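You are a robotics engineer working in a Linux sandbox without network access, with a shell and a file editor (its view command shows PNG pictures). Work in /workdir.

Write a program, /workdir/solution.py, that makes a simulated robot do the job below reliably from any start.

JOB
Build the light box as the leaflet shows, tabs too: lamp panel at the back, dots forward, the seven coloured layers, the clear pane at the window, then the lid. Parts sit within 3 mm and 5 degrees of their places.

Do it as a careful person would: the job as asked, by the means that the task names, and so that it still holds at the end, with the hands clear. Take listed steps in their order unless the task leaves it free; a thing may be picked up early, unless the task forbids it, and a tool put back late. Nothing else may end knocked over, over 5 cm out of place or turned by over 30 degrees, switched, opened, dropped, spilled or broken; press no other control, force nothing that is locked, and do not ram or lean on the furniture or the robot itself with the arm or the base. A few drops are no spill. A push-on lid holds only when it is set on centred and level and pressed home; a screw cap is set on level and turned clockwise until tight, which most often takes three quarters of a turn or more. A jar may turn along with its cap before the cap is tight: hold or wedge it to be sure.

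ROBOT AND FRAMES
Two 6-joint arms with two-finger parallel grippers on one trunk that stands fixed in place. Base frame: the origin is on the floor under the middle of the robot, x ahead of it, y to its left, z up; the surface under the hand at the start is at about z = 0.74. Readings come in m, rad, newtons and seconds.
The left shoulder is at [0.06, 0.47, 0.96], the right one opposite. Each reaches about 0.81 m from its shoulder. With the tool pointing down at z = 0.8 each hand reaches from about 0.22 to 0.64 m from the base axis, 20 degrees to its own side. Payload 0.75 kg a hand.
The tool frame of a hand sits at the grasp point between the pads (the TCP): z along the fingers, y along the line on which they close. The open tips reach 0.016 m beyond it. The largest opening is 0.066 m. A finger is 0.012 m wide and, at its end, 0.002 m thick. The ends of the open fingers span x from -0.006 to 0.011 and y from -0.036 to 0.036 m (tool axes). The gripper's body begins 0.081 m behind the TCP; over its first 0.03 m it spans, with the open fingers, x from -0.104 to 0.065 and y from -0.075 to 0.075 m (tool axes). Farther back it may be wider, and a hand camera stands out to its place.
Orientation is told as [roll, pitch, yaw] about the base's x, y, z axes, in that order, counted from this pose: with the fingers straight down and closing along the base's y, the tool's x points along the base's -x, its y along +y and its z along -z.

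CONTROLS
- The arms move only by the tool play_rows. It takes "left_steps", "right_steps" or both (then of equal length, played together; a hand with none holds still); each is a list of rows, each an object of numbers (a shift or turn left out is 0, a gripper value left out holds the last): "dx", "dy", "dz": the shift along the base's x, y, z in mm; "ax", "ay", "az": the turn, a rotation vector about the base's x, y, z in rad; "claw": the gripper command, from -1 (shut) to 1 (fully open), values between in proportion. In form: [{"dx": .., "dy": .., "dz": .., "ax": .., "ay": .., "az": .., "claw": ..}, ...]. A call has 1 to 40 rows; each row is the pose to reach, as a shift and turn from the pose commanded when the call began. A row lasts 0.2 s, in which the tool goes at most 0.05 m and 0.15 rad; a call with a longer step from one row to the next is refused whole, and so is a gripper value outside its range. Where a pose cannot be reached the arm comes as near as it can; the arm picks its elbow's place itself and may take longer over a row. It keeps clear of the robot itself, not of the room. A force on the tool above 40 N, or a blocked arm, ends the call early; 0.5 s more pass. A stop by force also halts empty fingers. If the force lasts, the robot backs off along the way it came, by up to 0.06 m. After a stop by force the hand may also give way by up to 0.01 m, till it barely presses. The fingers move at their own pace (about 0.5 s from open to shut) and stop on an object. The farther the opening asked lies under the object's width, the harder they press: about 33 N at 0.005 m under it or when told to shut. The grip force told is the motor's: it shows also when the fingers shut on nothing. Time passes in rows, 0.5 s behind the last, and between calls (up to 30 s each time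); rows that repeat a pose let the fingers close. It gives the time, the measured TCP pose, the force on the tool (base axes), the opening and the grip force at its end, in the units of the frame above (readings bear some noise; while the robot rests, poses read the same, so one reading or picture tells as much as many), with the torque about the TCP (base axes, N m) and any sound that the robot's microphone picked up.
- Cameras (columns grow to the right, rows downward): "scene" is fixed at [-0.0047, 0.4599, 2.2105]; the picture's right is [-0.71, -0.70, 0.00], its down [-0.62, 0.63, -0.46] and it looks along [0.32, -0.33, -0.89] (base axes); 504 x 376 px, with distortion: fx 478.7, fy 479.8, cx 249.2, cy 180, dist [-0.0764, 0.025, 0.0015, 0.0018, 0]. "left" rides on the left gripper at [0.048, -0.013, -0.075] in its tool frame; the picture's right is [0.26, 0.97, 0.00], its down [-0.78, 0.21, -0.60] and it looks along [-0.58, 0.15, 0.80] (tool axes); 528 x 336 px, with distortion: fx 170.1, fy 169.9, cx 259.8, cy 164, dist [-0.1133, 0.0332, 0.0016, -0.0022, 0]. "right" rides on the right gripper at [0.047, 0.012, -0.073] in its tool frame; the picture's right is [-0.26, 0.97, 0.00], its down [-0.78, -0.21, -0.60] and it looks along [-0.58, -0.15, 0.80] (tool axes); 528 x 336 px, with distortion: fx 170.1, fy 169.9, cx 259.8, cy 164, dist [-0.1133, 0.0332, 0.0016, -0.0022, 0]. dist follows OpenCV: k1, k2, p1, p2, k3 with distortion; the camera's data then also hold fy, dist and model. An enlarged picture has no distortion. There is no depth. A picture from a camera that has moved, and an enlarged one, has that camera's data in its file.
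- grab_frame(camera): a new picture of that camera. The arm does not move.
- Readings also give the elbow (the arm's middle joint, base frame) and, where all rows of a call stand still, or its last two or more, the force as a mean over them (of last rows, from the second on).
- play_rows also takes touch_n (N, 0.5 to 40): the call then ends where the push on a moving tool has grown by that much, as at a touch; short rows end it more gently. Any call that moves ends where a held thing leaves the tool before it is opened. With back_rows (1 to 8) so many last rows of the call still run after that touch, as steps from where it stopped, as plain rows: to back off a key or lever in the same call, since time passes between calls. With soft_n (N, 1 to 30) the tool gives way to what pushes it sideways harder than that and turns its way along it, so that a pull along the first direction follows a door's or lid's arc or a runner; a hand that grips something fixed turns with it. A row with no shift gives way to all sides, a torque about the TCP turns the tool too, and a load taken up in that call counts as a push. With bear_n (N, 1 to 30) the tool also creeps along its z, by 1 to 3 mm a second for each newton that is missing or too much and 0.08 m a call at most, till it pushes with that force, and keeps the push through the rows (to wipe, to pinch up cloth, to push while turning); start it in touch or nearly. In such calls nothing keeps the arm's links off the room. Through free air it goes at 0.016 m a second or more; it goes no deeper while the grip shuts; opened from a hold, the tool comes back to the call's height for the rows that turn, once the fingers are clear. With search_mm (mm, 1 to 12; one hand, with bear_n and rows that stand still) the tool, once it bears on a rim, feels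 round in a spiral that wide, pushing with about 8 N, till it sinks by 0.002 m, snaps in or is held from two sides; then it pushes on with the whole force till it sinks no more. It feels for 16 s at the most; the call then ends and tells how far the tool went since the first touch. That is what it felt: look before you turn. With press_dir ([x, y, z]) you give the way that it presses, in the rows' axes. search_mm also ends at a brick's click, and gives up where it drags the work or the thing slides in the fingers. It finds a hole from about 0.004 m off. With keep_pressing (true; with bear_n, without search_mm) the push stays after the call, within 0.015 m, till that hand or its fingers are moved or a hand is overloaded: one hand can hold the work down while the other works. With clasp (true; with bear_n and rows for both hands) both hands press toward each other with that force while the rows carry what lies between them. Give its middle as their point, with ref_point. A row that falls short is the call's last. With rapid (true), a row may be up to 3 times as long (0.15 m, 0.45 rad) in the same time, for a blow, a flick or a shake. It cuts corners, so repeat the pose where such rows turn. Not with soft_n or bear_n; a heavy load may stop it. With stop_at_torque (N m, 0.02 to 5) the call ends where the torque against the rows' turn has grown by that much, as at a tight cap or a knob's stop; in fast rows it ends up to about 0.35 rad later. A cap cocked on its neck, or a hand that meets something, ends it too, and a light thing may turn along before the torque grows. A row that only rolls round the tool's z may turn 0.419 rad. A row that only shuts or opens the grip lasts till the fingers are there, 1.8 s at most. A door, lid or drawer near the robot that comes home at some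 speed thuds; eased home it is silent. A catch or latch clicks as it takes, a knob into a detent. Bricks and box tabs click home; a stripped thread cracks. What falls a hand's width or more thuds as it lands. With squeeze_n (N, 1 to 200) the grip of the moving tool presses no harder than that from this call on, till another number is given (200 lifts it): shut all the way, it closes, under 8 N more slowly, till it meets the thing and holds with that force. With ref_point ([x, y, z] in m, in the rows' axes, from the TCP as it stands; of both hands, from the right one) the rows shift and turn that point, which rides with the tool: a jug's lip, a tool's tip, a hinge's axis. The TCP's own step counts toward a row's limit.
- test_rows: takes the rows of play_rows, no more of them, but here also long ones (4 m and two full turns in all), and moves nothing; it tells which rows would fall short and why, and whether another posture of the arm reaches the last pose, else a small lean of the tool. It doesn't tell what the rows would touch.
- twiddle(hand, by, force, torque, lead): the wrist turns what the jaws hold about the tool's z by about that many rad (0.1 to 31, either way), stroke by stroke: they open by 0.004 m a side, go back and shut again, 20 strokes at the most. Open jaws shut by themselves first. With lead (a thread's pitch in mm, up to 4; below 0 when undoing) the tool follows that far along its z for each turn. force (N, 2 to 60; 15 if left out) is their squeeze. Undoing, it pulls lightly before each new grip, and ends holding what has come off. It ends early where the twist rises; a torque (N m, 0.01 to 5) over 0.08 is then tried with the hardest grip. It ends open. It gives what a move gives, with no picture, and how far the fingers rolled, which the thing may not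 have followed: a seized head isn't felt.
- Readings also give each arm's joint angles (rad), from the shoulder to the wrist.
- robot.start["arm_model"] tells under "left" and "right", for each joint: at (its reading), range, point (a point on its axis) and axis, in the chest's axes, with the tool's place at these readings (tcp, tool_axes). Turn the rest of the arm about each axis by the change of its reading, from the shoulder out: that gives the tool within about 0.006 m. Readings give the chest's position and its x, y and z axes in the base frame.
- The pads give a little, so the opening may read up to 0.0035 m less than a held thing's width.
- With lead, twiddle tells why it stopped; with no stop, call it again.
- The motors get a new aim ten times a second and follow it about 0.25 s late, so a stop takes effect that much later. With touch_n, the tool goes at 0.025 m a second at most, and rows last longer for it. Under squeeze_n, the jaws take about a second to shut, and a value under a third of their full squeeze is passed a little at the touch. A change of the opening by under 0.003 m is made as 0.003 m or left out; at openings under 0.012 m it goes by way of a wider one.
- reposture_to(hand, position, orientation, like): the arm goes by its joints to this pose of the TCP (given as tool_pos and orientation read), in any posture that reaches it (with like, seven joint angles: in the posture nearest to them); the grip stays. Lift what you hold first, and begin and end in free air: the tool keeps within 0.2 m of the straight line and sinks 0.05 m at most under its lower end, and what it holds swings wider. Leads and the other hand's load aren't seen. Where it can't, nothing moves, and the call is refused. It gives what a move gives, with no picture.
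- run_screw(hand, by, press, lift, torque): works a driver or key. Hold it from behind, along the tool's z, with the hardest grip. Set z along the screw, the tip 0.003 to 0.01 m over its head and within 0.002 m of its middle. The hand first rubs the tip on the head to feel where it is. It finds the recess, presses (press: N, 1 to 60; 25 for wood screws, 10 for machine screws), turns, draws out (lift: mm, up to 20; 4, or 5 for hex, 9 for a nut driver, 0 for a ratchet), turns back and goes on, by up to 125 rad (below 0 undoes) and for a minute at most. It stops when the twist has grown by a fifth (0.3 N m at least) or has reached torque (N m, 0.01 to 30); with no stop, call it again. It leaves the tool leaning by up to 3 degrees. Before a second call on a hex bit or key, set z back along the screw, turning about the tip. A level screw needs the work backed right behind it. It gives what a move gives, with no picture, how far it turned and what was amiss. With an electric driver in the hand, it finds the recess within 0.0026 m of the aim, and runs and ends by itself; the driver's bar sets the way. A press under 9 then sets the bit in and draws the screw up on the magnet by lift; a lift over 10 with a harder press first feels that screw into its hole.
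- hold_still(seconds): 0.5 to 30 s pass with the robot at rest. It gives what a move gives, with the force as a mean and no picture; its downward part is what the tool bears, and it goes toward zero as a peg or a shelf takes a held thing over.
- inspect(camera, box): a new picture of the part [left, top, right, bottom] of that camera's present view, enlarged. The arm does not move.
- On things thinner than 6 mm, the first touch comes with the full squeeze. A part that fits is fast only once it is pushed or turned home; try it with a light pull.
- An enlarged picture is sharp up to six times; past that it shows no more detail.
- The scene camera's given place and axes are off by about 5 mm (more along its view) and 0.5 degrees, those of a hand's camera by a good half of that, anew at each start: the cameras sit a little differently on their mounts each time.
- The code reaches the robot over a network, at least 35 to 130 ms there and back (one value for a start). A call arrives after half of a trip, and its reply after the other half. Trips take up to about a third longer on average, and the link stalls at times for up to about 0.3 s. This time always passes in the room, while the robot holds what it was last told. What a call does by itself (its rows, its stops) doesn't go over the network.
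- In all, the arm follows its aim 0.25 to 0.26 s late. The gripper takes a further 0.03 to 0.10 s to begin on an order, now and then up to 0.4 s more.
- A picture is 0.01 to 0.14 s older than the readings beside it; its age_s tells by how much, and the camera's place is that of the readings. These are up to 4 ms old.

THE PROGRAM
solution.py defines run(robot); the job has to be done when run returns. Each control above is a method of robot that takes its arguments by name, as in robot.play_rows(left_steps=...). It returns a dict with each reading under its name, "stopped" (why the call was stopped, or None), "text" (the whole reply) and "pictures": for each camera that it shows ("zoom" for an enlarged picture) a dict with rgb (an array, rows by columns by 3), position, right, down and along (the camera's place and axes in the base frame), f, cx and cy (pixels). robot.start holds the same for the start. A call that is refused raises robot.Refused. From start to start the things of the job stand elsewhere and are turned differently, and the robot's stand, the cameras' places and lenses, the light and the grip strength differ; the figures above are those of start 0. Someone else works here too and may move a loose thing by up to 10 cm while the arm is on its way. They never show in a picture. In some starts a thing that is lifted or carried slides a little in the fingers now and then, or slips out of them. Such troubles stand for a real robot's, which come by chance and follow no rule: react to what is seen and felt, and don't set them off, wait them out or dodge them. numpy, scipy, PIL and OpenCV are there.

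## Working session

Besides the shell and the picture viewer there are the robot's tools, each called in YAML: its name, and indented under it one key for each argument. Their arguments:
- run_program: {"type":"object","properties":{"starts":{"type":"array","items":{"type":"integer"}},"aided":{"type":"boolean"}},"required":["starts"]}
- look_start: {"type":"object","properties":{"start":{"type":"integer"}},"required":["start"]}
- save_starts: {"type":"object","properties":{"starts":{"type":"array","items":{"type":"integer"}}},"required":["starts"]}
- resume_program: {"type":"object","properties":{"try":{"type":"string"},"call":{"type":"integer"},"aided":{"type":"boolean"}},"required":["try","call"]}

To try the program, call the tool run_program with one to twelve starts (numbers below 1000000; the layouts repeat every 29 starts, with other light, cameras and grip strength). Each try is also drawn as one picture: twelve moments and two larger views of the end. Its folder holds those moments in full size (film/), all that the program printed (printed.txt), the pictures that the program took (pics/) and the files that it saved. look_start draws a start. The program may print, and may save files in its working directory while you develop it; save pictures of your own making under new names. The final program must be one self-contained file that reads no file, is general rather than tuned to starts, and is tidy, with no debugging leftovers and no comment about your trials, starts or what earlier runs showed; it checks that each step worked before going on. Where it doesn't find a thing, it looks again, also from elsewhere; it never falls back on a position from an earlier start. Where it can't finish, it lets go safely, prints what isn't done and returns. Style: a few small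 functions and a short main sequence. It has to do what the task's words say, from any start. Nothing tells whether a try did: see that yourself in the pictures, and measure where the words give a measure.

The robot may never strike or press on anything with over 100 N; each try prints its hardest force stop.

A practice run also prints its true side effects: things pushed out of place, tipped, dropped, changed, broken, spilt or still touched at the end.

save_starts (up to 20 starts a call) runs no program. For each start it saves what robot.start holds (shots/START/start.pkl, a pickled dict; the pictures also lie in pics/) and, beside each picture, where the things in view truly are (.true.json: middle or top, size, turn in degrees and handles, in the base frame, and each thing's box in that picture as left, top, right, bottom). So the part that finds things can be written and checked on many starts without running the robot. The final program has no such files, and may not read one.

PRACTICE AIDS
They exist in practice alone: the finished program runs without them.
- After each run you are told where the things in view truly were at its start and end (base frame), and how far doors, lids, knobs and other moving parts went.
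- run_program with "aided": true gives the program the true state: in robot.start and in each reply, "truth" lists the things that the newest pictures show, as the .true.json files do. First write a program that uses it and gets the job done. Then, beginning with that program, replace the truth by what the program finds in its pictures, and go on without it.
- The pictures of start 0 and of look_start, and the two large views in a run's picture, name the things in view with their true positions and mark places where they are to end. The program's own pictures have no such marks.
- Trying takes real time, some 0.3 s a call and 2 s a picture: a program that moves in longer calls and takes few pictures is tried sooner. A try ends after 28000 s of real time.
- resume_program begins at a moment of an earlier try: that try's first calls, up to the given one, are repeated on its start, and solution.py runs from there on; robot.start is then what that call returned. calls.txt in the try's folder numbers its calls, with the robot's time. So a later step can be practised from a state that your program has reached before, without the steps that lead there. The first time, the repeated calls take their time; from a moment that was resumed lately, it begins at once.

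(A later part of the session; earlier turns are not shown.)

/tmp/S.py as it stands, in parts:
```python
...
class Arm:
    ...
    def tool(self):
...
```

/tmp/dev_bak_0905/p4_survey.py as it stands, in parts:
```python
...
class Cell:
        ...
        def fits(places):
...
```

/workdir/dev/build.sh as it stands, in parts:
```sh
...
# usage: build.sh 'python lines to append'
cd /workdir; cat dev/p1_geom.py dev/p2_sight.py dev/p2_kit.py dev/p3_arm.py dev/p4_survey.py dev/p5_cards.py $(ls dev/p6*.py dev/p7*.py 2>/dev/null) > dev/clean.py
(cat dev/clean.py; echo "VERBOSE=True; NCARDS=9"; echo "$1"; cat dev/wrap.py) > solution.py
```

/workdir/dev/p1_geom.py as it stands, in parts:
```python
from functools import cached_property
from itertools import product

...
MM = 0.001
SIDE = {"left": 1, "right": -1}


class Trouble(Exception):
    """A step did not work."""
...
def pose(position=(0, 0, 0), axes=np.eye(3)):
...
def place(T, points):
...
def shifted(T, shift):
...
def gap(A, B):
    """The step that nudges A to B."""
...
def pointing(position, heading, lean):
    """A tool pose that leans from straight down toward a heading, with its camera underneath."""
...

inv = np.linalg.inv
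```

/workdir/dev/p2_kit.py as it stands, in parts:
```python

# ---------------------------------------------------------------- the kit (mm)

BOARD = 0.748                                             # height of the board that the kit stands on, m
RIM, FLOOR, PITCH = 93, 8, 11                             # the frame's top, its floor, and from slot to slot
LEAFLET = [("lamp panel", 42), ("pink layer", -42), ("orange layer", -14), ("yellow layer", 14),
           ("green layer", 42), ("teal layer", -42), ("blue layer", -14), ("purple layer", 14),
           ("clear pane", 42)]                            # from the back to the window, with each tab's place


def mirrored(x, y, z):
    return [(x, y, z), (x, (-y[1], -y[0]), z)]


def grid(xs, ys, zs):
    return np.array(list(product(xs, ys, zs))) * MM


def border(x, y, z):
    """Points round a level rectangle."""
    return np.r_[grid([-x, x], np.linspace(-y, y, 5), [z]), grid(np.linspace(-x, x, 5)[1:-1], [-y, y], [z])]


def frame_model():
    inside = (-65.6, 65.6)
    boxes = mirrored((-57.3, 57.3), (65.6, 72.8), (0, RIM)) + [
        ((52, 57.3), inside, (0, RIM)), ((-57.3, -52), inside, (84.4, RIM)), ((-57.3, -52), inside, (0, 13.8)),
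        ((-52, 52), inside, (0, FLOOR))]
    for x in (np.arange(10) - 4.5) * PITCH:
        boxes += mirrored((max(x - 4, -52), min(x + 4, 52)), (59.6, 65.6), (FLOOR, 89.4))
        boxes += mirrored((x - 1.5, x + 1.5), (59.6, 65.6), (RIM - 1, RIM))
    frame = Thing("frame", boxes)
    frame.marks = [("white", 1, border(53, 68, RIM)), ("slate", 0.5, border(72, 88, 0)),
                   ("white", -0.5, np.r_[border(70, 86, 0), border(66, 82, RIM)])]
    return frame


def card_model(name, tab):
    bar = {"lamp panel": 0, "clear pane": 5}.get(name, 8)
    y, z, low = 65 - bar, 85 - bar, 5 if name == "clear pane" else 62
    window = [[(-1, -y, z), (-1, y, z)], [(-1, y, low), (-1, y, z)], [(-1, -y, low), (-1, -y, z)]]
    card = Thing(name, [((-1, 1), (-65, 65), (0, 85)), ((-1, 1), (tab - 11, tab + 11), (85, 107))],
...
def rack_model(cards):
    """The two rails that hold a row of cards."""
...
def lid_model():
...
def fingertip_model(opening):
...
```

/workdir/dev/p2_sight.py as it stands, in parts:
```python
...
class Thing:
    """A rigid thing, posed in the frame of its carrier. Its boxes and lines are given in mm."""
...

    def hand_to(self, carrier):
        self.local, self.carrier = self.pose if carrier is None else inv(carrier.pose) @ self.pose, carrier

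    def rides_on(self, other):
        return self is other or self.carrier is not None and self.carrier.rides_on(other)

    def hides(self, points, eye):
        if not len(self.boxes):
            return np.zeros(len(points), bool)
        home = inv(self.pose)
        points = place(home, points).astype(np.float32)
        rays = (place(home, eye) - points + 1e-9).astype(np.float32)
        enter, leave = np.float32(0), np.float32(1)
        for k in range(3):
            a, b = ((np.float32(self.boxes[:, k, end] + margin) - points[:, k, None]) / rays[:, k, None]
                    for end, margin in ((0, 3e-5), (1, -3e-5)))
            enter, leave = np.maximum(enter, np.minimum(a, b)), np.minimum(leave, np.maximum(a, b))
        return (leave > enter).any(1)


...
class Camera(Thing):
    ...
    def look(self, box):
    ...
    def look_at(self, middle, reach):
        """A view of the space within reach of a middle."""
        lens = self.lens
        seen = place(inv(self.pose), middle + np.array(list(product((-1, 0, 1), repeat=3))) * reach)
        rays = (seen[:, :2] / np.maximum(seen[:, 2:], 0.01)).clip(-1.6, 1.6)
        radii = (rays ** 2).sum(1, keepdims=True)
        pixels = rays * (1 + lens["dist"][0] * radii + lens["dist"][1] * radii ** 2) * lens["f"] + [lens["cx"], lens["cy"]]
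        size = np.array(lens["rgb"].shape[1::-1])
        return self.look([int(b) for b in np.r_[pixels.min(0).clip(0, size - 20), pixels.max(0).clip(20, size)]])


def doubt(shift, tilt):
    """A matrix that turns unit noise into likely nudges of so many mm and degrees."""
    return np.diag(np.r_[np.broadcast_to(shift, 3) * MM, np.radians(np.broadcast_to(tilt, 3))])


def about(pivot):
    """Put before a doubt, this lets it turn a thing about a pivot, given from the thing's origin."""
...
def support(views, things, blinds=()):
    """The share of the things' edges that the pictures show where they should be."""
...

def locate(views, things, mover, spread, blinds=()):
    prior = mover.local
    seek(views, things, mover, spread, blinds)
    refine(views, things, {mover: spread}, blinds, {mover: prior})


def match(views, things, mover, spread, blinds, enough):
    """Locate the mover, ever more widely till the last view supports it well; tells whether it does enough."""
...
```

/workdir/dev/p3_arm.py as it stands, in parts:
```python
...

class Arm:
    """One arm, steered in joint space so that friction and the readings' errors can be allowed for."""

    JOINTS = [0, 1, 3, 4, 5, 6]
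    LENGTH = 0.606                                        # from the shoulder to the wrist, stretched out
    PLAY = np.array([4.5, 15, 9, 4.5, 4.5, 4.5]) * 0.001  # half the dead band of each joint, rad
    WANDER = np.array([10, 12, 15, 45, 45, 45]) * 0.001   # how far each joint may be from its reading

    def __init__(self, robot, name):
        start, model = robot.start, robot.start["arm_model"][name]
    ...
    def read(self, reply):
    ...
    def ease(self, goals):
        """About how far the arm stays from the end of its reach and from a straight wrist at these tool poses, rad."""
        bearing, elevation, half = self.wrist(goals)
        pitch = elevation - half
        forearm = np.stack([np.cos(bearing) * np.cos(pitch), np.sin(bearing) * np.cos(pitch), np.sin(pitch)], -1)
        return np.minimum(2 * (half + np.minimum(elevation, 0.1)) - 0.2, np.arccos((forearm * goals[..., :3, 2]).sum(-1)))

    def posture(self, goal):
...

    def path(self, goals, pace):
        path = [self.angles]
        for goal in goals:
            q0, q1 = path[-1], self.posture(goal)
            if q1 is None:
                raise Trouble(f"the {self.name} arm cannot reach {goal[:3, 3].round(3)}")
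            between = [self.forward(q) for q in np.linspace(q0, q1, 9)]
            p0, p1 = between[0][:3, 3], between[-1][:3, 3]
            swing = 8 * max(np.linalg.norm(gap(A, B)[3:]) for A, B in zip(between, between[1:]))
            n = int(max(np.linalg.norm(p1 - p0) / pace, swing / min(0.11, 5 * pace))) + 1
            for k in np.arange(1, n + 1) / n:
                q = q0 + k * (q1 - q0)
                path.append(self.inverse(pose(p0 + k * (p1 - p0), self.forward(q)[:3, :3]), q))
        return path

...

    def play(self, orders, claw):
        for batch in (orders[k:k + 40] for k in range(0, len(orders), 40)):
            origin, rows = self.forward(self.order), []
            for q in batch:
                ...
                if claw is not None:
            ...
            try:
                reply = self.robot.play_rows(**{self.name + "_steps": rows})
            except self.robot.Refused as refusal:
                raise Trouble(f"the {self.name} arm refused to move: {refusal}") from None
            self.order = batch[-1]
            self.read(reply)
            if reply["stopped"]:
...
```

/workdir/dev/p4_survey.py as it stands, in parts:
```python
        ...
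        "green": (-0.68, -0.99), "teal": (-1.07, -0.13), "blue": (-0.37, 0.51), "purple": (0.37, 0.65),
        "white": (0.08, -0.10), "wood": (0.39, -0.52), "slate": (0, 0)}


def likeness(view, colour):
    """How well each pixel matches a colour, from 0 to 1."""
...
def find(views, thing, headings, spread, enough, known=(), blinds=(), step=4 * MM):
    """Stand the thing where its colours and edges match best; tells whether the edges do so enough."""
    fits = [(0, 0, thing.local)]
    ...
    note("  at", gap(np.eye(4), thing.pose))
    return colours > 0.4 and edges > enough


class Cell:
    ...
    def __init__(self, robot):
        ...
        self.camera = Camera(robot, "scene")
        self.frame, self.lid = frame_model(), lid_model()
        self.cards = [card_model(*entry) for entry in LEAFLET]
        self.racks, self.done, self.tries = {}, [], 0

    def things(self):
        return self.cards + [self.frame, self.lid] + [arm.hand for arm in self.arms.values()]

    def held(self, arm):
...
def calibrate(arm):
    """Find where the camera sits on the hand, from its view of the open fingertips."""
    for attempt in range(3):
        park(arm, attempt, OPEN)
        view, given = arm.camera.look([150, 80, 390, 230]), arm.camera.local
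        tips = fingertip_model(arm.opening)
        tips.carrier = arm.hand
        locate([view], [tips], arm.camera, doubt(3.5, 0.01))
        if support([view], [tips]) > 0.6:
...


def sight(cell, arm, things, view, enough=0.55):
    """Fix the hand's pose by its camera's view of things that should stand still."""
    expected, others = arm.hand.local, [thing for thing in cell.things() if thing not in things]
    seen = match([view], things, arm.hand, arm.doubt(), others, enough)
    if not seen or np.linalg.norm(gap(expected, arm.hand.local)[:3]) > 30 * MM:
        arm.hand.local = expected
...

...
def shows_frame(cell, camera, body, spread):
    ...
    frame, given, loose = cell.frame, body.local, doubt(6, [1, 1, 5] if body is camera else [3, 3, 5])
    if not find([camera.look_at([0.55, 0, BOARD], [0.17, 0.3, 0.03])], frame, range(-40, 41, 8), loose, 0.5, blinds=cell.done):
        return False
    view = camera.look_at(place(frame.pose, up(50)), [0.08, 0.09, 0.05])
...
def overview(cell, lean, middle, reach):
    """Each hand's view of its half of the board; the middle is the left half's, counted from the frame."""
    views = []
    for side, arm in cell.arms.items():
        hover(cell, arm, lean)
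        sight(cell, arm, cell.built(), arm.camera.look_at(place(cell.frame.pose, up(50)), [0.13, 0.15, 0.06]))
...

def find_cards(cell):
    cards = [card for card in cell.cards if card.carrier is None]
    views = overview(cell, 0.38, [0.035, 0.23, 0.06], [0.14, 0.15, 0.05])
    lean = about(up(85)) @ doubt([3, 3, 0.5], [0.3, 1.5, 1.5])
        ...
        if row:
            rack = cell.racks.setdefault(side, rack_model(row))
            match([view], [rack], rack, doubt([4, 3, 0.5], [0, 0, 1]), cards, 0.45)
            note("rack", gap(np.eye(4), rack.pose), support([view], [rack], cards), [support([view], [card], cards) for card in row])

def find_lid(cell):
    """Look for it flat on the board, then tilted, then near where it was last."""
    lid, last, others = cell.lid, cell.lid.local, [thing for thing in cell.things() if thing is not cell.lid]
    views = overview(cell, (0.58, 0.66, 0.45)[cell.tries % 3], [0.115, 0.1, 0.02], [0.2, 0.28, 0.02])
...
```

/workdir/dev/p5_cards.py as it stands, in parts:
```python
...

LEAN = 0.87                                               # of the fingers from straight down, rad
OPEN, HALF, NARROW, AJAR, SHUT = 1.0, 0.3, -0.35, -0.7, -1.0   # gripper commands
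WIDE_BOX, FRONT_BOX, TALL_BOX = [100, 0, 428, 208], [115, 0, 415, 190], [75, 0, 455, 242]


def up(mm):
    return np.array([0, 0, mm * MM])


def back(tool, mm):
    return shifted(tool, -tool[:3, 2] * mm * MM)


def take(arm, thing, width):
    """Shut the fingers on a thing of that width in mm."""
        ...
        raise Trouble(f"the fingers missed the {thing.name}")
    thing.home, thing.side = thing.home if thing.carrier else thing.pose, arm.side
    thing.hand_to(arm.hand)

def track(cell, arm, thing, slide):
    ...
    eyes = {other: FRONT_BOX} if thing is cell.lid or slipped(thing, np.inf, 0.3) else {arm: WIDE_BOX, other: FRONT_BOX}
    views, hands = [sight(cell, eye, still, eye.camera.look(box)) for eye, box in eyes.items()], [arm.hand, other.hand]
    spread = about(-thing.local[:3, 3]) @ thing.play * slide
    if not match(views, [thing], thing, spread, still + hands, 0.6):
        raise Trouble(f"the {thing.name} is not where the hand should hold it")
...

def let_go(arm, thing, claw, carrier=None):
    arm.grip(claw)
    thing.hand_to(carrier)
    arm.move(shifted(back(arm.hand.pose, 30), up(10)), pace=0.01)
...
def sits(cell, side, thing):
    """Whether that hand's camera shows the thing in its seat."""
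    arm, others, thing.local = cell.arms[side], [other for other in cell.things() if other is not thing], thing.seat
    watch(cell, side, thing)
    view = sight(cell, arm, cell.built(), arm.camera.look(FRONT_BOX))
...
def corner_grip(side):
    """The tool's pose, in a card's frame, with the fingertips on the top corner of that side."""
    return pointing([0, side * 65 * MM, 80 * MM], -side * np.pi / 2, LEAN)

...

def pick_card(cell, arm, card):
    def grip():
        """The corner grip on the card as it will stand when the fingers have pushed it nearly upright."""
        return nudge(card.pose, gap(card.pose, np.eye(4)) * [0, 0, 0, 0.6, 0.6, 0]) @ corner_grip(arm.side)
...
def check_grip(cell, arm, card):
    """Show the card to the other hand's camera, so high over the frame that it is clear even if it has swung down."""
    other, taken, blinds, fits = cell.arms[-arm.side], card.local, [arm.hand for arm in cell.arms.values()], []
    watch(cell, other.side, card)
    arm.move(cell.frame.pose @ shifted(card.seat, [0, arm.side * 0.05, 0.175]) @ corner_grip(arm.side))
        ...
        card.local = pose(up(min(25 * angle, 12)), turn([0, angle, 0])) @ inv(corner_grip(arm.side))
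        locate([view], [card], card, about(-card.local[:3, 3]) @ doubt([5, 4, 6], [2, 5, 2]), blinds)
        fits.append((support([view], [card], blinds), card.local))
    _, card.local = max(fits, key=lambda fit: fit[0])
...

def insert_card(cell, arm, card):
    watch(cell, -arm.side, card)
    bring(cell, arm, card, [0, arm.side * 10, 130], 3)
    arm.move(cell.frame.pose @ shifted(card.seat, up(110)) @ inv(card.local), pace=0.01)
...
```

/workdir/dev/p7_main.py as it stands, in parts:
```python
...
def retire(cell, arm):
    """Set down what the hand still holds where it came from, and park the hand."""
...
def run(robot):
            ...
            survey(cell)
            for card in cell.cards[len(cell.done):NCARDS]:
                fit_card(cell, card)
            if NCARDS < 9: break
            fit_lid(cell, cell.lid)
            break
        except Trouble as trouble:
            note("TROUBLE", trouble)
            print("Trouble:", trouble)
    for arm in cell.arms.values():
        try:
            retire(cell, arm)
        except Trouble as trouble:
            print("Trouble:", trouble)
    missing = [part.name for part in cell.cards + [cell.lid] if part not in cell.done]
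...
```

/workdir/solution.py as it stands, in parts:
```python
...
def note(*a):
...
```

```bash
cd /workdir/dev && python - <<'E'
def edit(path,*pairs):
    s=open(path).read()
    for a,b in pairs:
        assert s.count(a)==1,(path,a,s.count(a))
        s=s.replace(a,b)
    open(path,'w').write(s)

edit('p1_geom.py',('from functools import cached_property\n','''"""Builds the light box: nine cards from their racks into the frame's slots, then the lid.

The arms' readings are too rough for the slots, so edge models of the kit are fitted to the hand cameras'
pictures at every step; that tells where the hands and the things in them really are.
"""
from functools import cached_property
'''),('SIDE = {"left": 1, "right": -1}\n','SIDE = {"left": 1, "right": -1}\ninv = np.linalg.inv\n'),
('''

inv = np.linalg.inv
''','''

def up(mm):
    return np.array([0, 0, mm * MM])


def back(tool, mm):
    return shifted(tool, -tool[:3, 2] * mm * MM)
'''))

edit('p2_sight.py',
('''    def hand_to(self, carrier):
        self.local, self.carrier = self.pose if carrier is None else inv(carrier.pose) @ self.pose, carrier
''','''    def hand_to(self, carrier):
        self.local = self.pose if carrier is None else inv(carrier.pose) @ self.pose
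        self.carrier = carrier
'''),
('''    def hides(self, points, eye):
''','''    def hides(self, points, eye):
        """Which of the points this thing hides from an eye."""
'''),
('''        lens = self.lens
        seen = place(inv(self.pose), middle''','''        lens, (k1, k2) = self.lens, self.lens["dist"][:2]
        seen = place(inv(self.pose), middle'''),
('''rays * (1 + lens["dist"][0] * radii + lens["dist"][1] * radii ** 2) * lens["f"]''','''rays * (1 + k1 * radii + k2 * radii ** 2) * lens["f"]'''),
('''def locate(views, things, mover, spread, blinds=()):
''','''def locate(views, things, mover, spread, blinds=()):
    """Pose the mover so that the things fit the views; the blinds are things that may hide them."""
'''),
('''def doubt(shift, tilt):''','''# ---------------------------------------------------------------- fitting things to pictures

def doubt(shift, tilt):'''))

open('p2_kit.py','w').write('''

# ---------------------------------------------------------------- the kit (mm)

BOARD = 0.748                                             # height of the board that the kit stands on, m
RIM, FLOOR, PITCH = 93, 8, 11                             # the frame's top, its floor, and from slot to slot
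LEAFLET = [("lamp panel", 42), ("pink layer", -42), ("orange layer", -14), ("yellow layer", 14),
           ("green layer", 42), ("teal layer", -42), ("blue layer", -14), ("purple layer", 14),
           ("clear pane", 42)]                            # from the back to the window, with each tab's place


def mirrored(x, y, z):
    return [(x, y, z), (x, (-y[1], -y[0]), z)]


def grid(xs, ys, zs):
    return np.array(list(product(xs, ys, zs))) * MM


def border(x, y, z):
    """Points round a level rectangle."""
    return np.r_[grid([-x, x], np.linspace(-y, y, 5), [z]), grid(np.linspace(-x, x, 5)[1:-1], [-y, y], [z])]


class Frame(Thing):
    """The box, with its window toward -x. Marks are weighted colours at points on and around a thing."""

    marks = [("white", 1, border(53, 68, RIM)), ("slate", 0.5, border(72, 88, 0)),
             ("white", -0.5, np.r_[border(70, 86, 0), border(66, 82, RIM)])]

    def __init__(self):
        inside = (-65.6, 65.6)
        boxes = mirrored((-57.3, 57.3), (65.6, 72.8), (0, RIM)) + [
            ((52, 57.3), inside, (0, RIM)), ((-57.3, -52), inside, (84.4, RIM)), ((-57.3, -52), inside, (0, 13.8)),
            ((-52, 52), inside, (0, FLOOR))]
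        for x in (np.arange(10) - 4.5) * PITCH:
            boxes += mirrored((max(x - 4, -52), min(x + 4, 52)), (59.6, 65.6), (FLOOR, 89.4))
            boxes += mirrored((x - 1.5, x + 1.5), (59.6, 65.6), (RIM - 1, RIM))
        super().__init__("frame", boxes)


class Part(Thing):
    """A thing with a seat in the frame. It has some play in the fingers, and some settling in its seat."""

    home = side = None                                    # where it was taken from, and by which hand


class Card(Part):
    play, settling = doubt([1, 0.5, 1], [0.4, 0.9, 0.4]), doubt([0.5, 0.5, 4], [0.5, 0.3, 0.2])

    def __init__(self, name, tab):
        bar = {"lamp panel": 0, "clear pane": 5}.get(name, 8)
        y, z, low = 65 - bar, 85 - bar, 5 if name == "clear pane" else 62
        window = [[(-1, -y, z), (-1, y, z)], [(-1, y, low), (-1, y, z)], [(-1, -y, low), (-1, -y, z)]]
        super().__init__(name, [((-1, 1), (-65, 65), (0, 85)), ((-1, 1), (tab - 11, tab + 11), (85, 107))],
                         window if bar else [])
        colour = {"lamp panel": "red", "clear pane": "white"}.get(name, name.split()[0])
        body = colour if bar else "white"
        self.seat = pose(np.array([(4 - LEAFLET.index((name, tab))) * PITCH, 0, FLOOR]) * MM)
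        self.marks = [(colour, 0.7, grid([0], [tab - 7, tab, tab + 7], [92, 103])),
                      (body, 0.3, grid([0], np.linspace(-62, 62, 9), [83])),
                      (colour, -0.4, grid([0], [tab - 17, tab + 17], [98, 104])),
                      (body, -0.3, grid([0], [-70, 70], [78, 84])),
                      (body, -0.2, grid([5], [-tab - 8, -tab + 8], [90]))]

    @staticmethod
    def lookout(side):
        """The tool pose, from the frame, at which that hand's camera sees the seat."""
        return pointing([-0.15, side * 0.03, 0.22], -side * 0.1, 0.85)


class Lid(Part):
    play, settling = doubt(1.6, 0.8), doubt(2, 1.5)
    marks = [("wood", 1, np.r_[border(56, 72, 37), border(30, 40, 37)]), ("wood", -0.8, border(72, 88, 20))]

    def __init__(self):
        knob = [(10 * np.cos(a), 10 * np.sin(a), 57) for a in np.linspace(0, 2 * np.pi, 17)]
        super().__init__("lid", [((-61.8, 61.8), (-77.2, 77.2), (0, 37))], list(zip(knob, knob[1:])))
        self.seat = pose(up(RIM - 8))

    @staticmethod
    def lookout(side):
        return pointing([-0.08, side * 0.165, 0.21], -side * 1.1, 0.85)


def rack(cards):
    """The two rails that hold a row of cards."""
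    feet = np.array([card.pose[:3, 3] for card in cards])
    return Thing("rack", mirrored((-14, np.ptp(feet[:, 0]) / MM + 14), (37, 53), (0, 22.2)),
                 local=pose([feet[:, 0].min(), feet[:, 1].mean(), BOARD]))


def fingertips(arm):
    lines = np.array([[(7.7, -0.1, 16), (-2, -0.1, 16)], [(-2, -0.1, 16), (-11.5, 2.6, -10)],
                      [(7.7, 2.4, 16), (12.9, 13.9, -10)]]) + [0, arm.opening / MM / 2, 0]
    return Thing("fingertips", lines=np.r_[lines, lines * [1, -1, 1]], carrier=arm.hand)


def finger_boxes(opening):
    """Stepped boxes round the fingers: what they hide from a camera."""
    boxes, y = [], opening / MM / 2
    for z in (6, -4, -16, -30, -50):
        depth = 16 - z
        boxes += mirrored((-3 - 0.37 * depth, 9 + 0.25 * depth), (y, y + 4 + 0.5 * depth), (z, min(z + 20, 17)))
    return np.array(boxes) * MM
''')

edit('p3_arm.py',
('''class Arm:
''','''OPEN, HALF, NARROW, AJAR, SHUT = 1.0, 0.3, -0.35, -0.7, -1.0


class Arm:
'''),
('''            try:
                reply = self.robot.play_rows(**{self.name + "_steps": rows})
            except self.robot.Refused as refusal:
                raise Trouble(f"the {self.name} arm refused to move: {refusal}") from None
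''','''            reply = self.robot.play_rows(**{self.name + "_steps": rows})
'''),
('''        return np.minimum(2 * (half + np.minimum(elevation, 0.1)) - 0.2, np.arccos((forearm * goals[..., :3, 2]).sum(-1)))
''','''        bend = np.arccos((forearm * goals[..., :3, 2]).sum(-1))
        return np.minimum(2 * (half + np.minimum(elevation, 0.1)) - 0.2, bend)
'''),
('''    def path(self, goals, pace):
''','''    def path(self, goals, pace):
        """Joint angles, row by row, that lead the tool through the goals at so many m a row."""
'''),
('''    def play(self, orders, claw):
''','''    def play(self, orders, claw):
        """Send joint angles as rows of tool poses."""
'''))

edit('p4_survey.py',
('self.frame, self.lid = frame_model(), lid_model()','self.frame, self.lid = Frame(), Lid()'),
('card_model(*entry)','Card(*entry)'),
('''    def things(self):
        return self.cards + [self.frame, self.lid] + [arm.hand for arm in self.arms.values()]
''','''    def hands(self):
        return [arm.hand for arm in self.arms.values()]

    def others(self, things):
        return [thing for thing in self.cards + [self.frame, self.lid] + self.hands() if thing not in things]
'''),
('return colours > 0.4 and edges > enough','return colours > 0.5 and edges > enough'),
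('''    """Find where the camera sits on the hand, from its view of the open fingertips."""''','''    """Correct the camera's place on the hand by its view of the open fingertips, if they show clearly."""'''),
('''        view, given = arm.camera.look([150, 80, 390, 230]), arm.camera.local
        tips = fingertip_model(arm.opening)
        tips.carrier = arm.hand
''','''        view, given, tips = arm.camera.look(TIPS_BOX), arm.camera.local, fingertips(arm)
'''),
('''    expected, others = arm.hand.local, [thing for thing in cell.things() if thing not in things]
    seen = match([view], things, arm.hand, arm.doubt(), others, enough)
''','''    expected = arm.hand.local
    seen = match([view], things, arm.hand, arm.doubt(), cell.others(things), enough)
'''),
('''    if not find([camera.look_at([0.55, 0, BOARD], [0.17, 0.3, 0.03])], frame, range(-40, 41, 8), loose, 0.5, blinds=cell.done):
''','''    view = camera.look_at([0.55, 0, BOARD], [0.17, 0.3, 0.03])
    if not find([view], frame, range(-40, 41, 8), loose, 0.5, blinds=cell.done):
'''),
('''    views = []
    for side, arm in cell.arms.items():
''','''    views, reach = [], np.multiply(reach, 1 + 0.2 * (cell.tries % 3))
    for side, arm in cell.arms.items():
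'''),
('''def find_cards(cell):
''','''def find_cards(cell):
    """Find the cards that still stand in the racks, and the racks."""
'''),
('''            rack = cell.racks.setdefault(side, rack_model(row))
            match([view], [rack], rack, doubt([4, 3, 0.5], [0, 0, 1]), cards, 0.45)
            note("rack", gap(np.eye(4), rack.pose), support([view], [rack], cards),''','''            rails = cell.racks.setdefault(side, rack(row))
            match([view], [rails], rails, doubt([4, 3, 0.5], [0, 0, 1]), cards, 0.45)
            note("rack", gap(np.eye(4), rails.pose), support([view], [rails], cards),'''),
('''cell.lid, cell.lid.local, [thing for thing in cell.things() if thing is not cell.lid]''','''cell.lid, cell.lid.local, cell.others([cell.lid])'''),
('''        "white": (0.08, -0.10), "wood": (0.39, -0.52), "slate": (0, 0)}
''','''        "white": (0.08, -0.10), "wood": (0.39, -0.52), "slate": (0, 0)}
TIPS_BOX, FRONT_BOX = [150, 80, 390, 230], [115, 0, 415, 190]   # parts of a hand camera's view
WIDE_BOX, TALL_BOX = [100, 0, 428, 208], [75, 0, 455, 242]
'''))

s=open('p5_cards.py').read()
edit('p5_cards.py',
(s[s.index('LEAN = 0.87'):s.index('def take(')],''),
('-side * np.pi / 2, LEAN)','-side * np.pi / 2, 0.87)'),
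('''    thing.home, thing.side = thing.home if thing.carrier else thing.pose, arm.side
''','''    if thing.carrier is None:
        thing.home = thing.pose
    thing.side = arm.side
'''),
('''    views, hands = [sight(cell, eye, still, eye.camera.look(box)) for eye, box in eyes.items()], [arm.hand, other.hand]
    spread = about(-thing.local[:3, 3]) @ thing.play * slide
''','''    views = [sight(cell, eye, still, eye.camera.look(box)) for eye, box in eyes.items()]
    spread, hands = about(-thing.local[:3, 3]) @ thing.play * slide, cell.hands()
'''),
('''    arm, others, thing.local = cell.arms[side], [other for other in cell.things() if other is not thing], thing.seat
''','''    arm, others, thing.local = cell.arms[side], cell.others([thing]), thing.seat
'''),
('''    other, taken, blinds, fits = cell.arms[-arm.side], card.local, [arm.hand for arm in cell.arms.values()], []
''','''    other, taken, fits = cell.arms[-arm.side], card.local, []
'''),
('''doubt([5, 4, 6], [2, 5, 2]), blinds)
        fits.append((support([view], [card], blinds), card.local))''','''doubt([5, 4, 6], [2, 5, 2]), cell.hands())
        fits.append((support([view], [card], cell.hands()), card.local))'''),
('''    """Show the card to the other hand's camera, so high over the frame that it is clear even if it has swung down."""''',
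 '''    """Show the card to the other hand's camera, so high that it clears the frame even if it has swung down."""'''),
('''def pick_card(cell, arm, card):
''','''def pick_card(cell, arm, card):
    """Close in on the card's outer corner, checking on the way, and draw it out of the rack."""
'''),
('''def insert_card(cell, arm, card):
''','''def insert_card(cell, arm, card):
    """Lead the card into its slot and down as far as the fingers clear the rim; it slides the rest of the way."""
'''),
('''def let_go(arm, thing, claw, carrier=None):
''','''def let_go(arm, thing, claw, carrier=None):
    """Open the fingers and back away."""
'''))

edit('p7_main.py',
('''        except Trouble as trouble:
            note("TROUBLE", trouble)
            print("Trouble:", trouble)
    for arm in cell.arms.values():
        try:
            retire(cell, arm)
        except Trouble as trouble:
''','''        except (Trouble, robot.Refused) as trouble:
            note("TROUBLE", trouble)
            print("Trouble:", trouble)
    for arm in cell.arms.values():
        try:
            retire(cell, arm)
        except (Trouble, robot.Refused) as trouble:
'''),("[len(cell.done):NCARDS]","[len(cell.done):]"),("            if NCARDS < 9: break\n",""))
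E
cat > final.sh <<'E'
#!/bin/bash
# writes the final solution.py: the parts without the development notes
cd /workdir; cat dev/p1_geom.py dev/p2_sight.py dev/p2_kit.py dev/p3_arm.py dev/p4_survey.py dev/p5_cards.py dev/p6_lid.py dev/p7_main.py | grep -v '^ *note(' > solution.py
python -c "import solution; print('ok')"
E
chmod +x final.sh; ./final.sh; cd ..; wc -l solution.py; awk 'length>120{print FILENAME": "FNR": "length}' solution.py; python -m pyflakes solution.py 2>&1 | head; grep -n "note\b\|things()\|_model(" solution.py; sed -n '/^# -* handling/,$p' solution.py
```

```text
ok
1089 solution.py
python3.13: No module named pyflakes
# ---------------------------------------------------------------- handling

def take(arm, thing, width):
    """Shut the fingers on a thing of that width in mm."""
    arm.grip(SHUT)
    if not max(width - 3.5, 0.3) < arm.opening / MM < width + 2:
        arm.grip(NARROW if width < 10 else HALF)
        raise Trouble(f"the fingers missed the {thing.name}")
    if thing.carrier is None:
        thing.home = thing.pose
    thing.side = arm.side
    thing.hand_to(arm.hand)


def track(cell, arm, thing, slide):
    """Measure where a held thing is, by the other hand's camera and, if it sees the frame, by the hand's own."""
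    other, still = cell.arms[-arm.side], cell.built()
    eyes = {other: FRONT_BOX} if thing is cell.lid or slipped(thing, np.inf, 0.3) else {arm: WIDE_BOX, other: FRONT_BOX}
    views = [sight(cell, eye, still, eye.camera.look(box)) for eye, box in eyes.items()]
    spread, hands = about(-thing.local[:3, 3]) @ thing.play * slide, cell.hands()
    if not match(views, [thing], thing, spread, still + hands, 0.6):
        raise Trouble(f"the {thing.name} is not where the hand should hold it")
    refine(views, still + [thing], {thing: spread, **{eye.hand: eye.doubt() / 3 for eye in eyes}}, hands)


def strays(thing, goal):
    """How many mm at most the thing's lower corners are off a goal pose, along each of its axes."""
    corners = np.array(list(product(*thing.boxes[0, :2], [0])))
    return np.abs(place(inv(goal) @ thing.pose, corners) - corners).max(0) / MM


def bring(cell, arm, thing, offset, slide=1.0, **how):
    """Carry a held thing to an offset (mm) from its seat; tells how far it is seen to stray from there."""
    goal = cell.frame.pose @ shifted(thing.seat, np.array(offset) * MM)
    arm.move(goal @ inv(thing.local), **how)
    track(cell, arm, thing, slide)
    return strays(thing, goal)


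def ease_in(cell, arm, thing, over, tolerance, inside):
    """Line the thing up over the frame and lower it past the rim; where it catches, aim a little the other way."""
    aside = np.zeros(3)
    for attempt in range(14):
        if all(bring(cell, arm, thing, aside + over, then=up(-10), pace=0.008) < np.add(tolerance, 0.05 * attempt)):
            sag = arm.sag
            if all(bring(cell, arm, thing, aside + inside, 2, pace=0.004) < [3.5, 3.5, 5]):
                return
            miss = gap(thing.seat, inv(cell.frame.pose) @ thing.pose)[:2] / MM - inside[:2]
            arm.sag, aside[:2] = sag, np.clip(0.5 * (aside[:2] - miss), -1, 1)
    raise Trouble(f"the {thing.name} does not go in")


def let_go(arm, thing, claw, carrier=None):
    """Open the fingers and back away."""
    arm.grip(claw)
    thing.hand_to(carrier)
    arm.move(shifted(back(arm.hand.pose, 30), up(10)), pace=0.01)
    arm.move(shifted(back(arm.hand.pose, 30), up(50)))


def watch(cell, side, thing):
    """Bring a hand's camera to where it sees the thing's seat."""
    cell.arms[side].move(cell.frame.pose @ thing.lookout(side), claw=OPEN)


def sits(cell, side, thing):
    """Whether that hand's camera shows the thing in its seat."""
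    arm, others, thing.local = cell.arms[side], cell.others([thing]), thing.seat
    watch(cell, side, thing)
    view = sight(cell, arm, cell.built(), arm.camera.look(FRONT_BOX))
    seen = match([view], [thing], thing, thing.settling, others, 0.5)
    return seen and all(strays(thing, cell.frame.pose @ thing.seat) < [3, 3, 4])


def check_seat(cell, thing):
    """Make sure that a thing that was let go sits in its place; in doubt, look with the other hand."""
    if not sits(cell, -thing.side, thing):
        withdraw(cell.arms[-thing.side])
        if not sits(cell, thing.side, thing):
            thing.hand_to(None if thing is cell.lid else cell.frame)
            raise Trouble(f"the {thing.name} does not sit in its place")
        withdraw(cell.arms[thing.side])
    thing.local = thing.seat
    cell.done.append(thing)


# ---------------------------------------------------------------- cards

def corner_grip(side):
    """The tool's pose, in a card's frame, with the fingertips on the top corner of that side."""
    return pointing([0, side * 65 * MM, 80 * MM], -side * np.pi / 2, 0.87)


def check_rack(cell, arm, card):
    """Fix the hand's pose against the rack, and measure how the cards lean in it."""
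    row = [other for other in cell.cards if other.side == card.side and other not in cell.done]
    things = row + [cell.racks[card.side], cell.frame]
    view, lean = sight(cell, arm, things, arm.camera.look(WIDE_BOX)), doubt([1.2, 0.5, 0.1], [0.1, 1.5, 0.4])
    for other in row:
        locate([view], [other], other, lean, things + [arm.hand])
    refine([view], things, {arm.hand: arm.doubt(), **{other: lean for other in row}}, [arm.hand])
    arm.learn()
    if support([view], [card], things + [arm.hand]) < 0.4:
        raise Trouble(f"the {card.name} is not where it stood")


def pick_card(cell, arm, card):
    """Close in on the card's outer corner, checking on the way, and draw it out of the rack."""
    def grip():
        """The corner grip on the card as it will stand when the fingers have pushed it nearly upright."""
        return nudge(card.pose, gap(card.pose, np.eye(4)) * [0, 0, 0, 0.6, 0.6, 0]) @ corner_grip(arm.side)

    above = shifted(back(grip(), 30), [-0.03, 0, 0.07])
    arm.move(shifted(above, up(40)), above, claw=HALF)
    check_rack(cell, arm, card)
    arm.move(back(grip(), 28), pace=0.015, claw=NARROW)
    check_rack(cell, arm, card)
    for attempt in range(5):
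        arm.move(grip(), pace=0.008)
        check_rack(cell, arm, card)
        if all(np.abs(gap(grip(), arm.hand.pose)[:3]) < (np.array([2.2, 3, 3]) + 0.3 * attempt) * MM):
            break
    take(arm, card, 2)
    card.local[1, 3] = 0
    arm.move(shifted(arm.hand.pose, up(30)), pace=0.008)
    if card.pose[2, 3] < card.home[2, 3] + 12 * MM:
        let_go(arm, card, NARROW)
        raise Trouble(f"the {card.name} sticks in the rack")
    arm.move(shifted(arm.hand.pose, up(148)))


def slipped(card, slide=9 * MM, swing=0.22):
    """Whether a held card has slid or swung in the fingers by more than that."""
    miss = gap(np.eye(4), card.local @ corner_grip(card.side))
    return np.hypot(miss[0], miss[2]) > slide or abs(miss[4]) > swing


def check_grip(cell, arm, card):
    """Show the card to the other hand's camera, so high that it clears the frame even if it has swung down."""
    other, taken, fits = cell.arms[-arm.side], card.local, []
    watch(cell, other.side, card)
    arm.move(cell.frame.pose @ shifted(card.seat, [0, arm.side * 0.05, 0.175]) @ corner_grip(arm.side))
    view = sight(cell, other, cell.built(), other.camera.look(TALL_BOX))
    for angle in np.arange(0, 1.4, 0.15):
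        card.local = pose(up(min(25 * angle, 12)), turn([0, angle, 0])) @ inv(corner_grip(arm.side))
        locate([view], [card], card, about(-card.local[:3, 3]) @ doubt([5, 4, 6], [2, 5, 2]), cell.hands())
        fits.append((support([view], [card], cell.hands()), card.local))
    _, card.local = max(fits, key=lambda fit: fit[0])
    if not slipped(card):
        card.local = taken


def hand_over(cell, arm, card):
    """Pass a card to the other hand, which takes it afresh by its free corner."""
    other = cell.arms[-arm.side]
    bring(cell, arm, card, [0, 0, 140], 5, pace=0.015)
    other.move(back(card.pose @ corner_grip(other.side), 90), claw=NARROW)
    for short in (40, 25, 0, 0):
        other.move(back(card.pose @ corner_grip(other.side), short), pace=0.01)
        track(cell, arm, card, 2)
    take(other, card, 2)
    let_go(arm, card, NARROW, other.hand)


def insert_card(cell, arm, card):
    """Lead the card into its slot and down as far as the fingers clear the rim; it slides the rest of the way."""
    watch(cell, -arm.side, card)
    bring(cell, arm, card, [0, arm.side * 10, 130], 3)
    arm.move(cell.frame.pose @ shifted(card.seat, up(110)) @ inv(card.local), pace=0.01)
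    ease_in(cell, arm, card, [0, arm.side * 1.1, 93], [2.0, 1.1, 4], [0, arm.side * 0.6, 75])
    arm.move(cell.frame.pose @ shifted(card.seat, up(27)) @ inv(card.local), pace=0.006)
    let_go(arm, card, AJAR, cell.frame)


def fit_card(cell, card):
    if card.carrier is None:
        pick_card(cell, cell.arms[card.side], card)
    if card.carrier is not cell.frame:
        check_grip(cell, cell.arms[card.side], card)
        if slipped(card):
            hand_over(cell, cell.arms[card.side], card)
        insert_card(cell, cell.arms[card.side], card)
    check_seat(cell, card)


# ---------------------------------------------------------------- lid

KNOB_GRIPS = np.array([pose(axes=turn([0, 0, heading])) @ pointing([-3 * MM, 0, 58 * MM], 0, lean)
                       for heading in np.radians(range(0, 360, 5)) for lean in (0.6, 0.69, 0.78, 0.87)])


def lid_ease(arm, poses, grips):
    """How easily the arm holds the lid at, and a little over, each of the poses with each of the grips."""
    tools = np.array(poses)[:, None] @ np.array(grips)
    return arm.ease(np.array([tools, pose(up(50)) @ tools @ pose(up(-30))])).min(0)


def lid_seats(cell):
    return [cell.frame.pose @ cell.lid.seat @ pose(axes=turn([0, 0, heading])) for heading in (0, np.pi)]


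def plan_carry(cell, start, goals):
    """The ease, arm and grip with which the lid is carried most easily from the start to one of the goals."""
    plans = []
    for arm in cell.arms.values():
        ease = np.minimum(lid_ease(arm, [start], KNOB_GRIPS)[0], lid_ease(arm, goals, KNOB_GRIPS).max(0))
        plans.append((ease.max(), arm, KNOB_GRIPS[ease.argmax()]))
    return max(plans, key=lambda plan: plan[0])


def free_places(cell):
    """Poses of the lid on free parts of the board behind the frame."""
    taken = np.concatenate([place(thing.pose, thing.points) for thing in [cell.frame, *cell.racks.values()]])
    middle = [cell.frame.pose[0, 3], np.mean([rack.pose[1, 3] for rack in cell.racks.values()]), BOARD]
    spots = [at for at in grid([150, 170], range(-240, 241, 30), [0]) + middle
             if np.linalg.norm(taken[:, :2] - at[:2], axis=1).min() > 0.11]
    return [pose(at, turn([0, 0, heading])) for at in spots for heading in np.radians(range(0, 360, 15))]


def pick_lid(cell, lid):
    """Take the lid by its knob, with a grip that will do for the frame or else for a place nearer by."""
    find_lid(cell)
    for arm in cell.arms.values():
        park(arm)
    ease, arm, grip = plan_carry(cell, lid.pose, lid_seats(cell))
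    if ease < 0.4:
        ease, arm, grip = plan_carry(cell, lid.pose, [lid.pose])
    above = shifted(back(lid.pose @ grip, 40), up(50))
    arm.move(shifted(back(above, 20), up(70)), above, claw=HALF)
    for short, pace in ((25, 0.015), (0, 0.008)):
        sight(cell, arm, [lid], arm.camera.look(WIDE_BOX), 0.65)
        arm.move(back(lid.pose @ grip, short), pace=pace)
    sight(cell, arm, [lid], arm.camera.look(WIDE_BOX))
    take(arm, lid, 20)
    arm.move(shifted(back(arm.hand.pose, 10), up(40)), pace=0.012)


def shift_lid(cell, arm, lid):
    """Put the lid down where it can be taken with a better grip."""
    places, seats = free_places(cell), lid_seats(cell)
    eases = lid_ease(arm, places, [inv(lid.local)])[:, 0]
    _, stop = max(zip(eases, places), key=lambda way: min(way[0], plan_carry(cell, way[1], seats)[0]))
    for height, pace in ((60, 0.02), (-4, 0.008)):
        arm.move(shifted(stop, up(height)) @ inv(lid.local), pace=pace)
    let_go(arm, lid, HALF)


def put_lid_on(cell, arm, lid):
    clear = shifted(back(arm.hand.pose, 30), [0, 0, BOARD + 0.16 - lid.pose[2, 3]])
    arm.move(clear)
    watch(cell, -arm.side, lid)
    bring(cell, arm, lid, [0, 0, 65], 5)
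    bring(cell, arm, lid, [0, 0, 35], 1.5, pace=0.01)
    ease_in(cell, arm, lid, [0, 0, 13], [1.3, 1.3, 3.5], [0, 0, -3])
    let_go(arm, lid, HALF, cell.frame)


def fit_lid(cell, lid):
    for arm in cell.arms.values():
        withdraw(arm)
    for _ in range(3):
        if lid.carrier is None:
            pick_lid(cell, lid)
        if lid.carrier is not cell.frame:
            arm = cell.arms[lid.side]
            eases = lid_ease(arm, lid_seats(cell), [inv(lid.local)])
            lid.seat = inv(cell.frame.pose) @ lid_seats(cell)[eases.argmax()]
            (put_lid_on if eases.max() > 0.3 else shift_lid)(cell, arm, lid)
        if lid.carrier is cell.frame:
            return check_seat(cell, lid)
    raise Trouble("the lid cannot be taken in a grip that reaches the frame")


# ---------------------------------------------------------------- the job

def over_seat(cell, part):
    return np.linalg.norm(gap(cell.frame.pose @ part.seat, part.pose)[:2]) < 25 * MM


def recover(cell, arm):
    """Give up a part that has slipped out of the fingers, and take the hand out of the way."""
    part = cell.held(arm)
    if part and arm.opening < 0.3 * MM:
        part.hand_to(cell.frame if over_seat(cell, part) else None)
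    withdraw(arm)


def survey(cell):
    """Take the hands out of the way and see where things are now."""
    for arm in cell.arms.values():
        recover(cell, arm)
        arm.errors.clear()
        if not cell.held(arm):
            calibrate(arm)
    if cell.lid.side is None or not over_seat(cell, cell.lid):
        find_frame(cell)
    if any(card.carrier is None for card in cell.cards) and not any(map(cell.held, cell.arms.values())):
        find_cards(cell)


def retire(cell, arm):
    """Set down what the hand still holds where it came from, and park the hand."""
    recover(cell, arm)
    part = cell.held(arm)
    if part:
        for height, pace in ((150, 0.035), (2 if part is cell.lid else 24, 0.008)):
            arm.move(shifted(part.home, up(height)) @ inv(part.local), pace=pace)
        let_go(arm, part, HALF)
        withdraw(arm)


def run(robot):
    cell = Cell(robot)
    for cell.tries in range(10):
        try:
            survey(cell)
            for card in cell.cards[len(cell.done):]:
                fit_card(cell, card)
            fit_lid(cell, cell.lid)
            break
        except (Trouble, robot.Refused) as trouble:
            print("Trouble:", trouble)
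    for arm in cell.arms.values():
        try:
            retire(cell, arm)
        except (Trouble, robot.Refused) as trouble:
            print("Trouble:", trouble)
    missing = [part.name for part in cell.cards + [cell.lid] if part not in cell.done]
    print("Not in place: " + ", ".join(missing) if missing else "The light box is built.")
```

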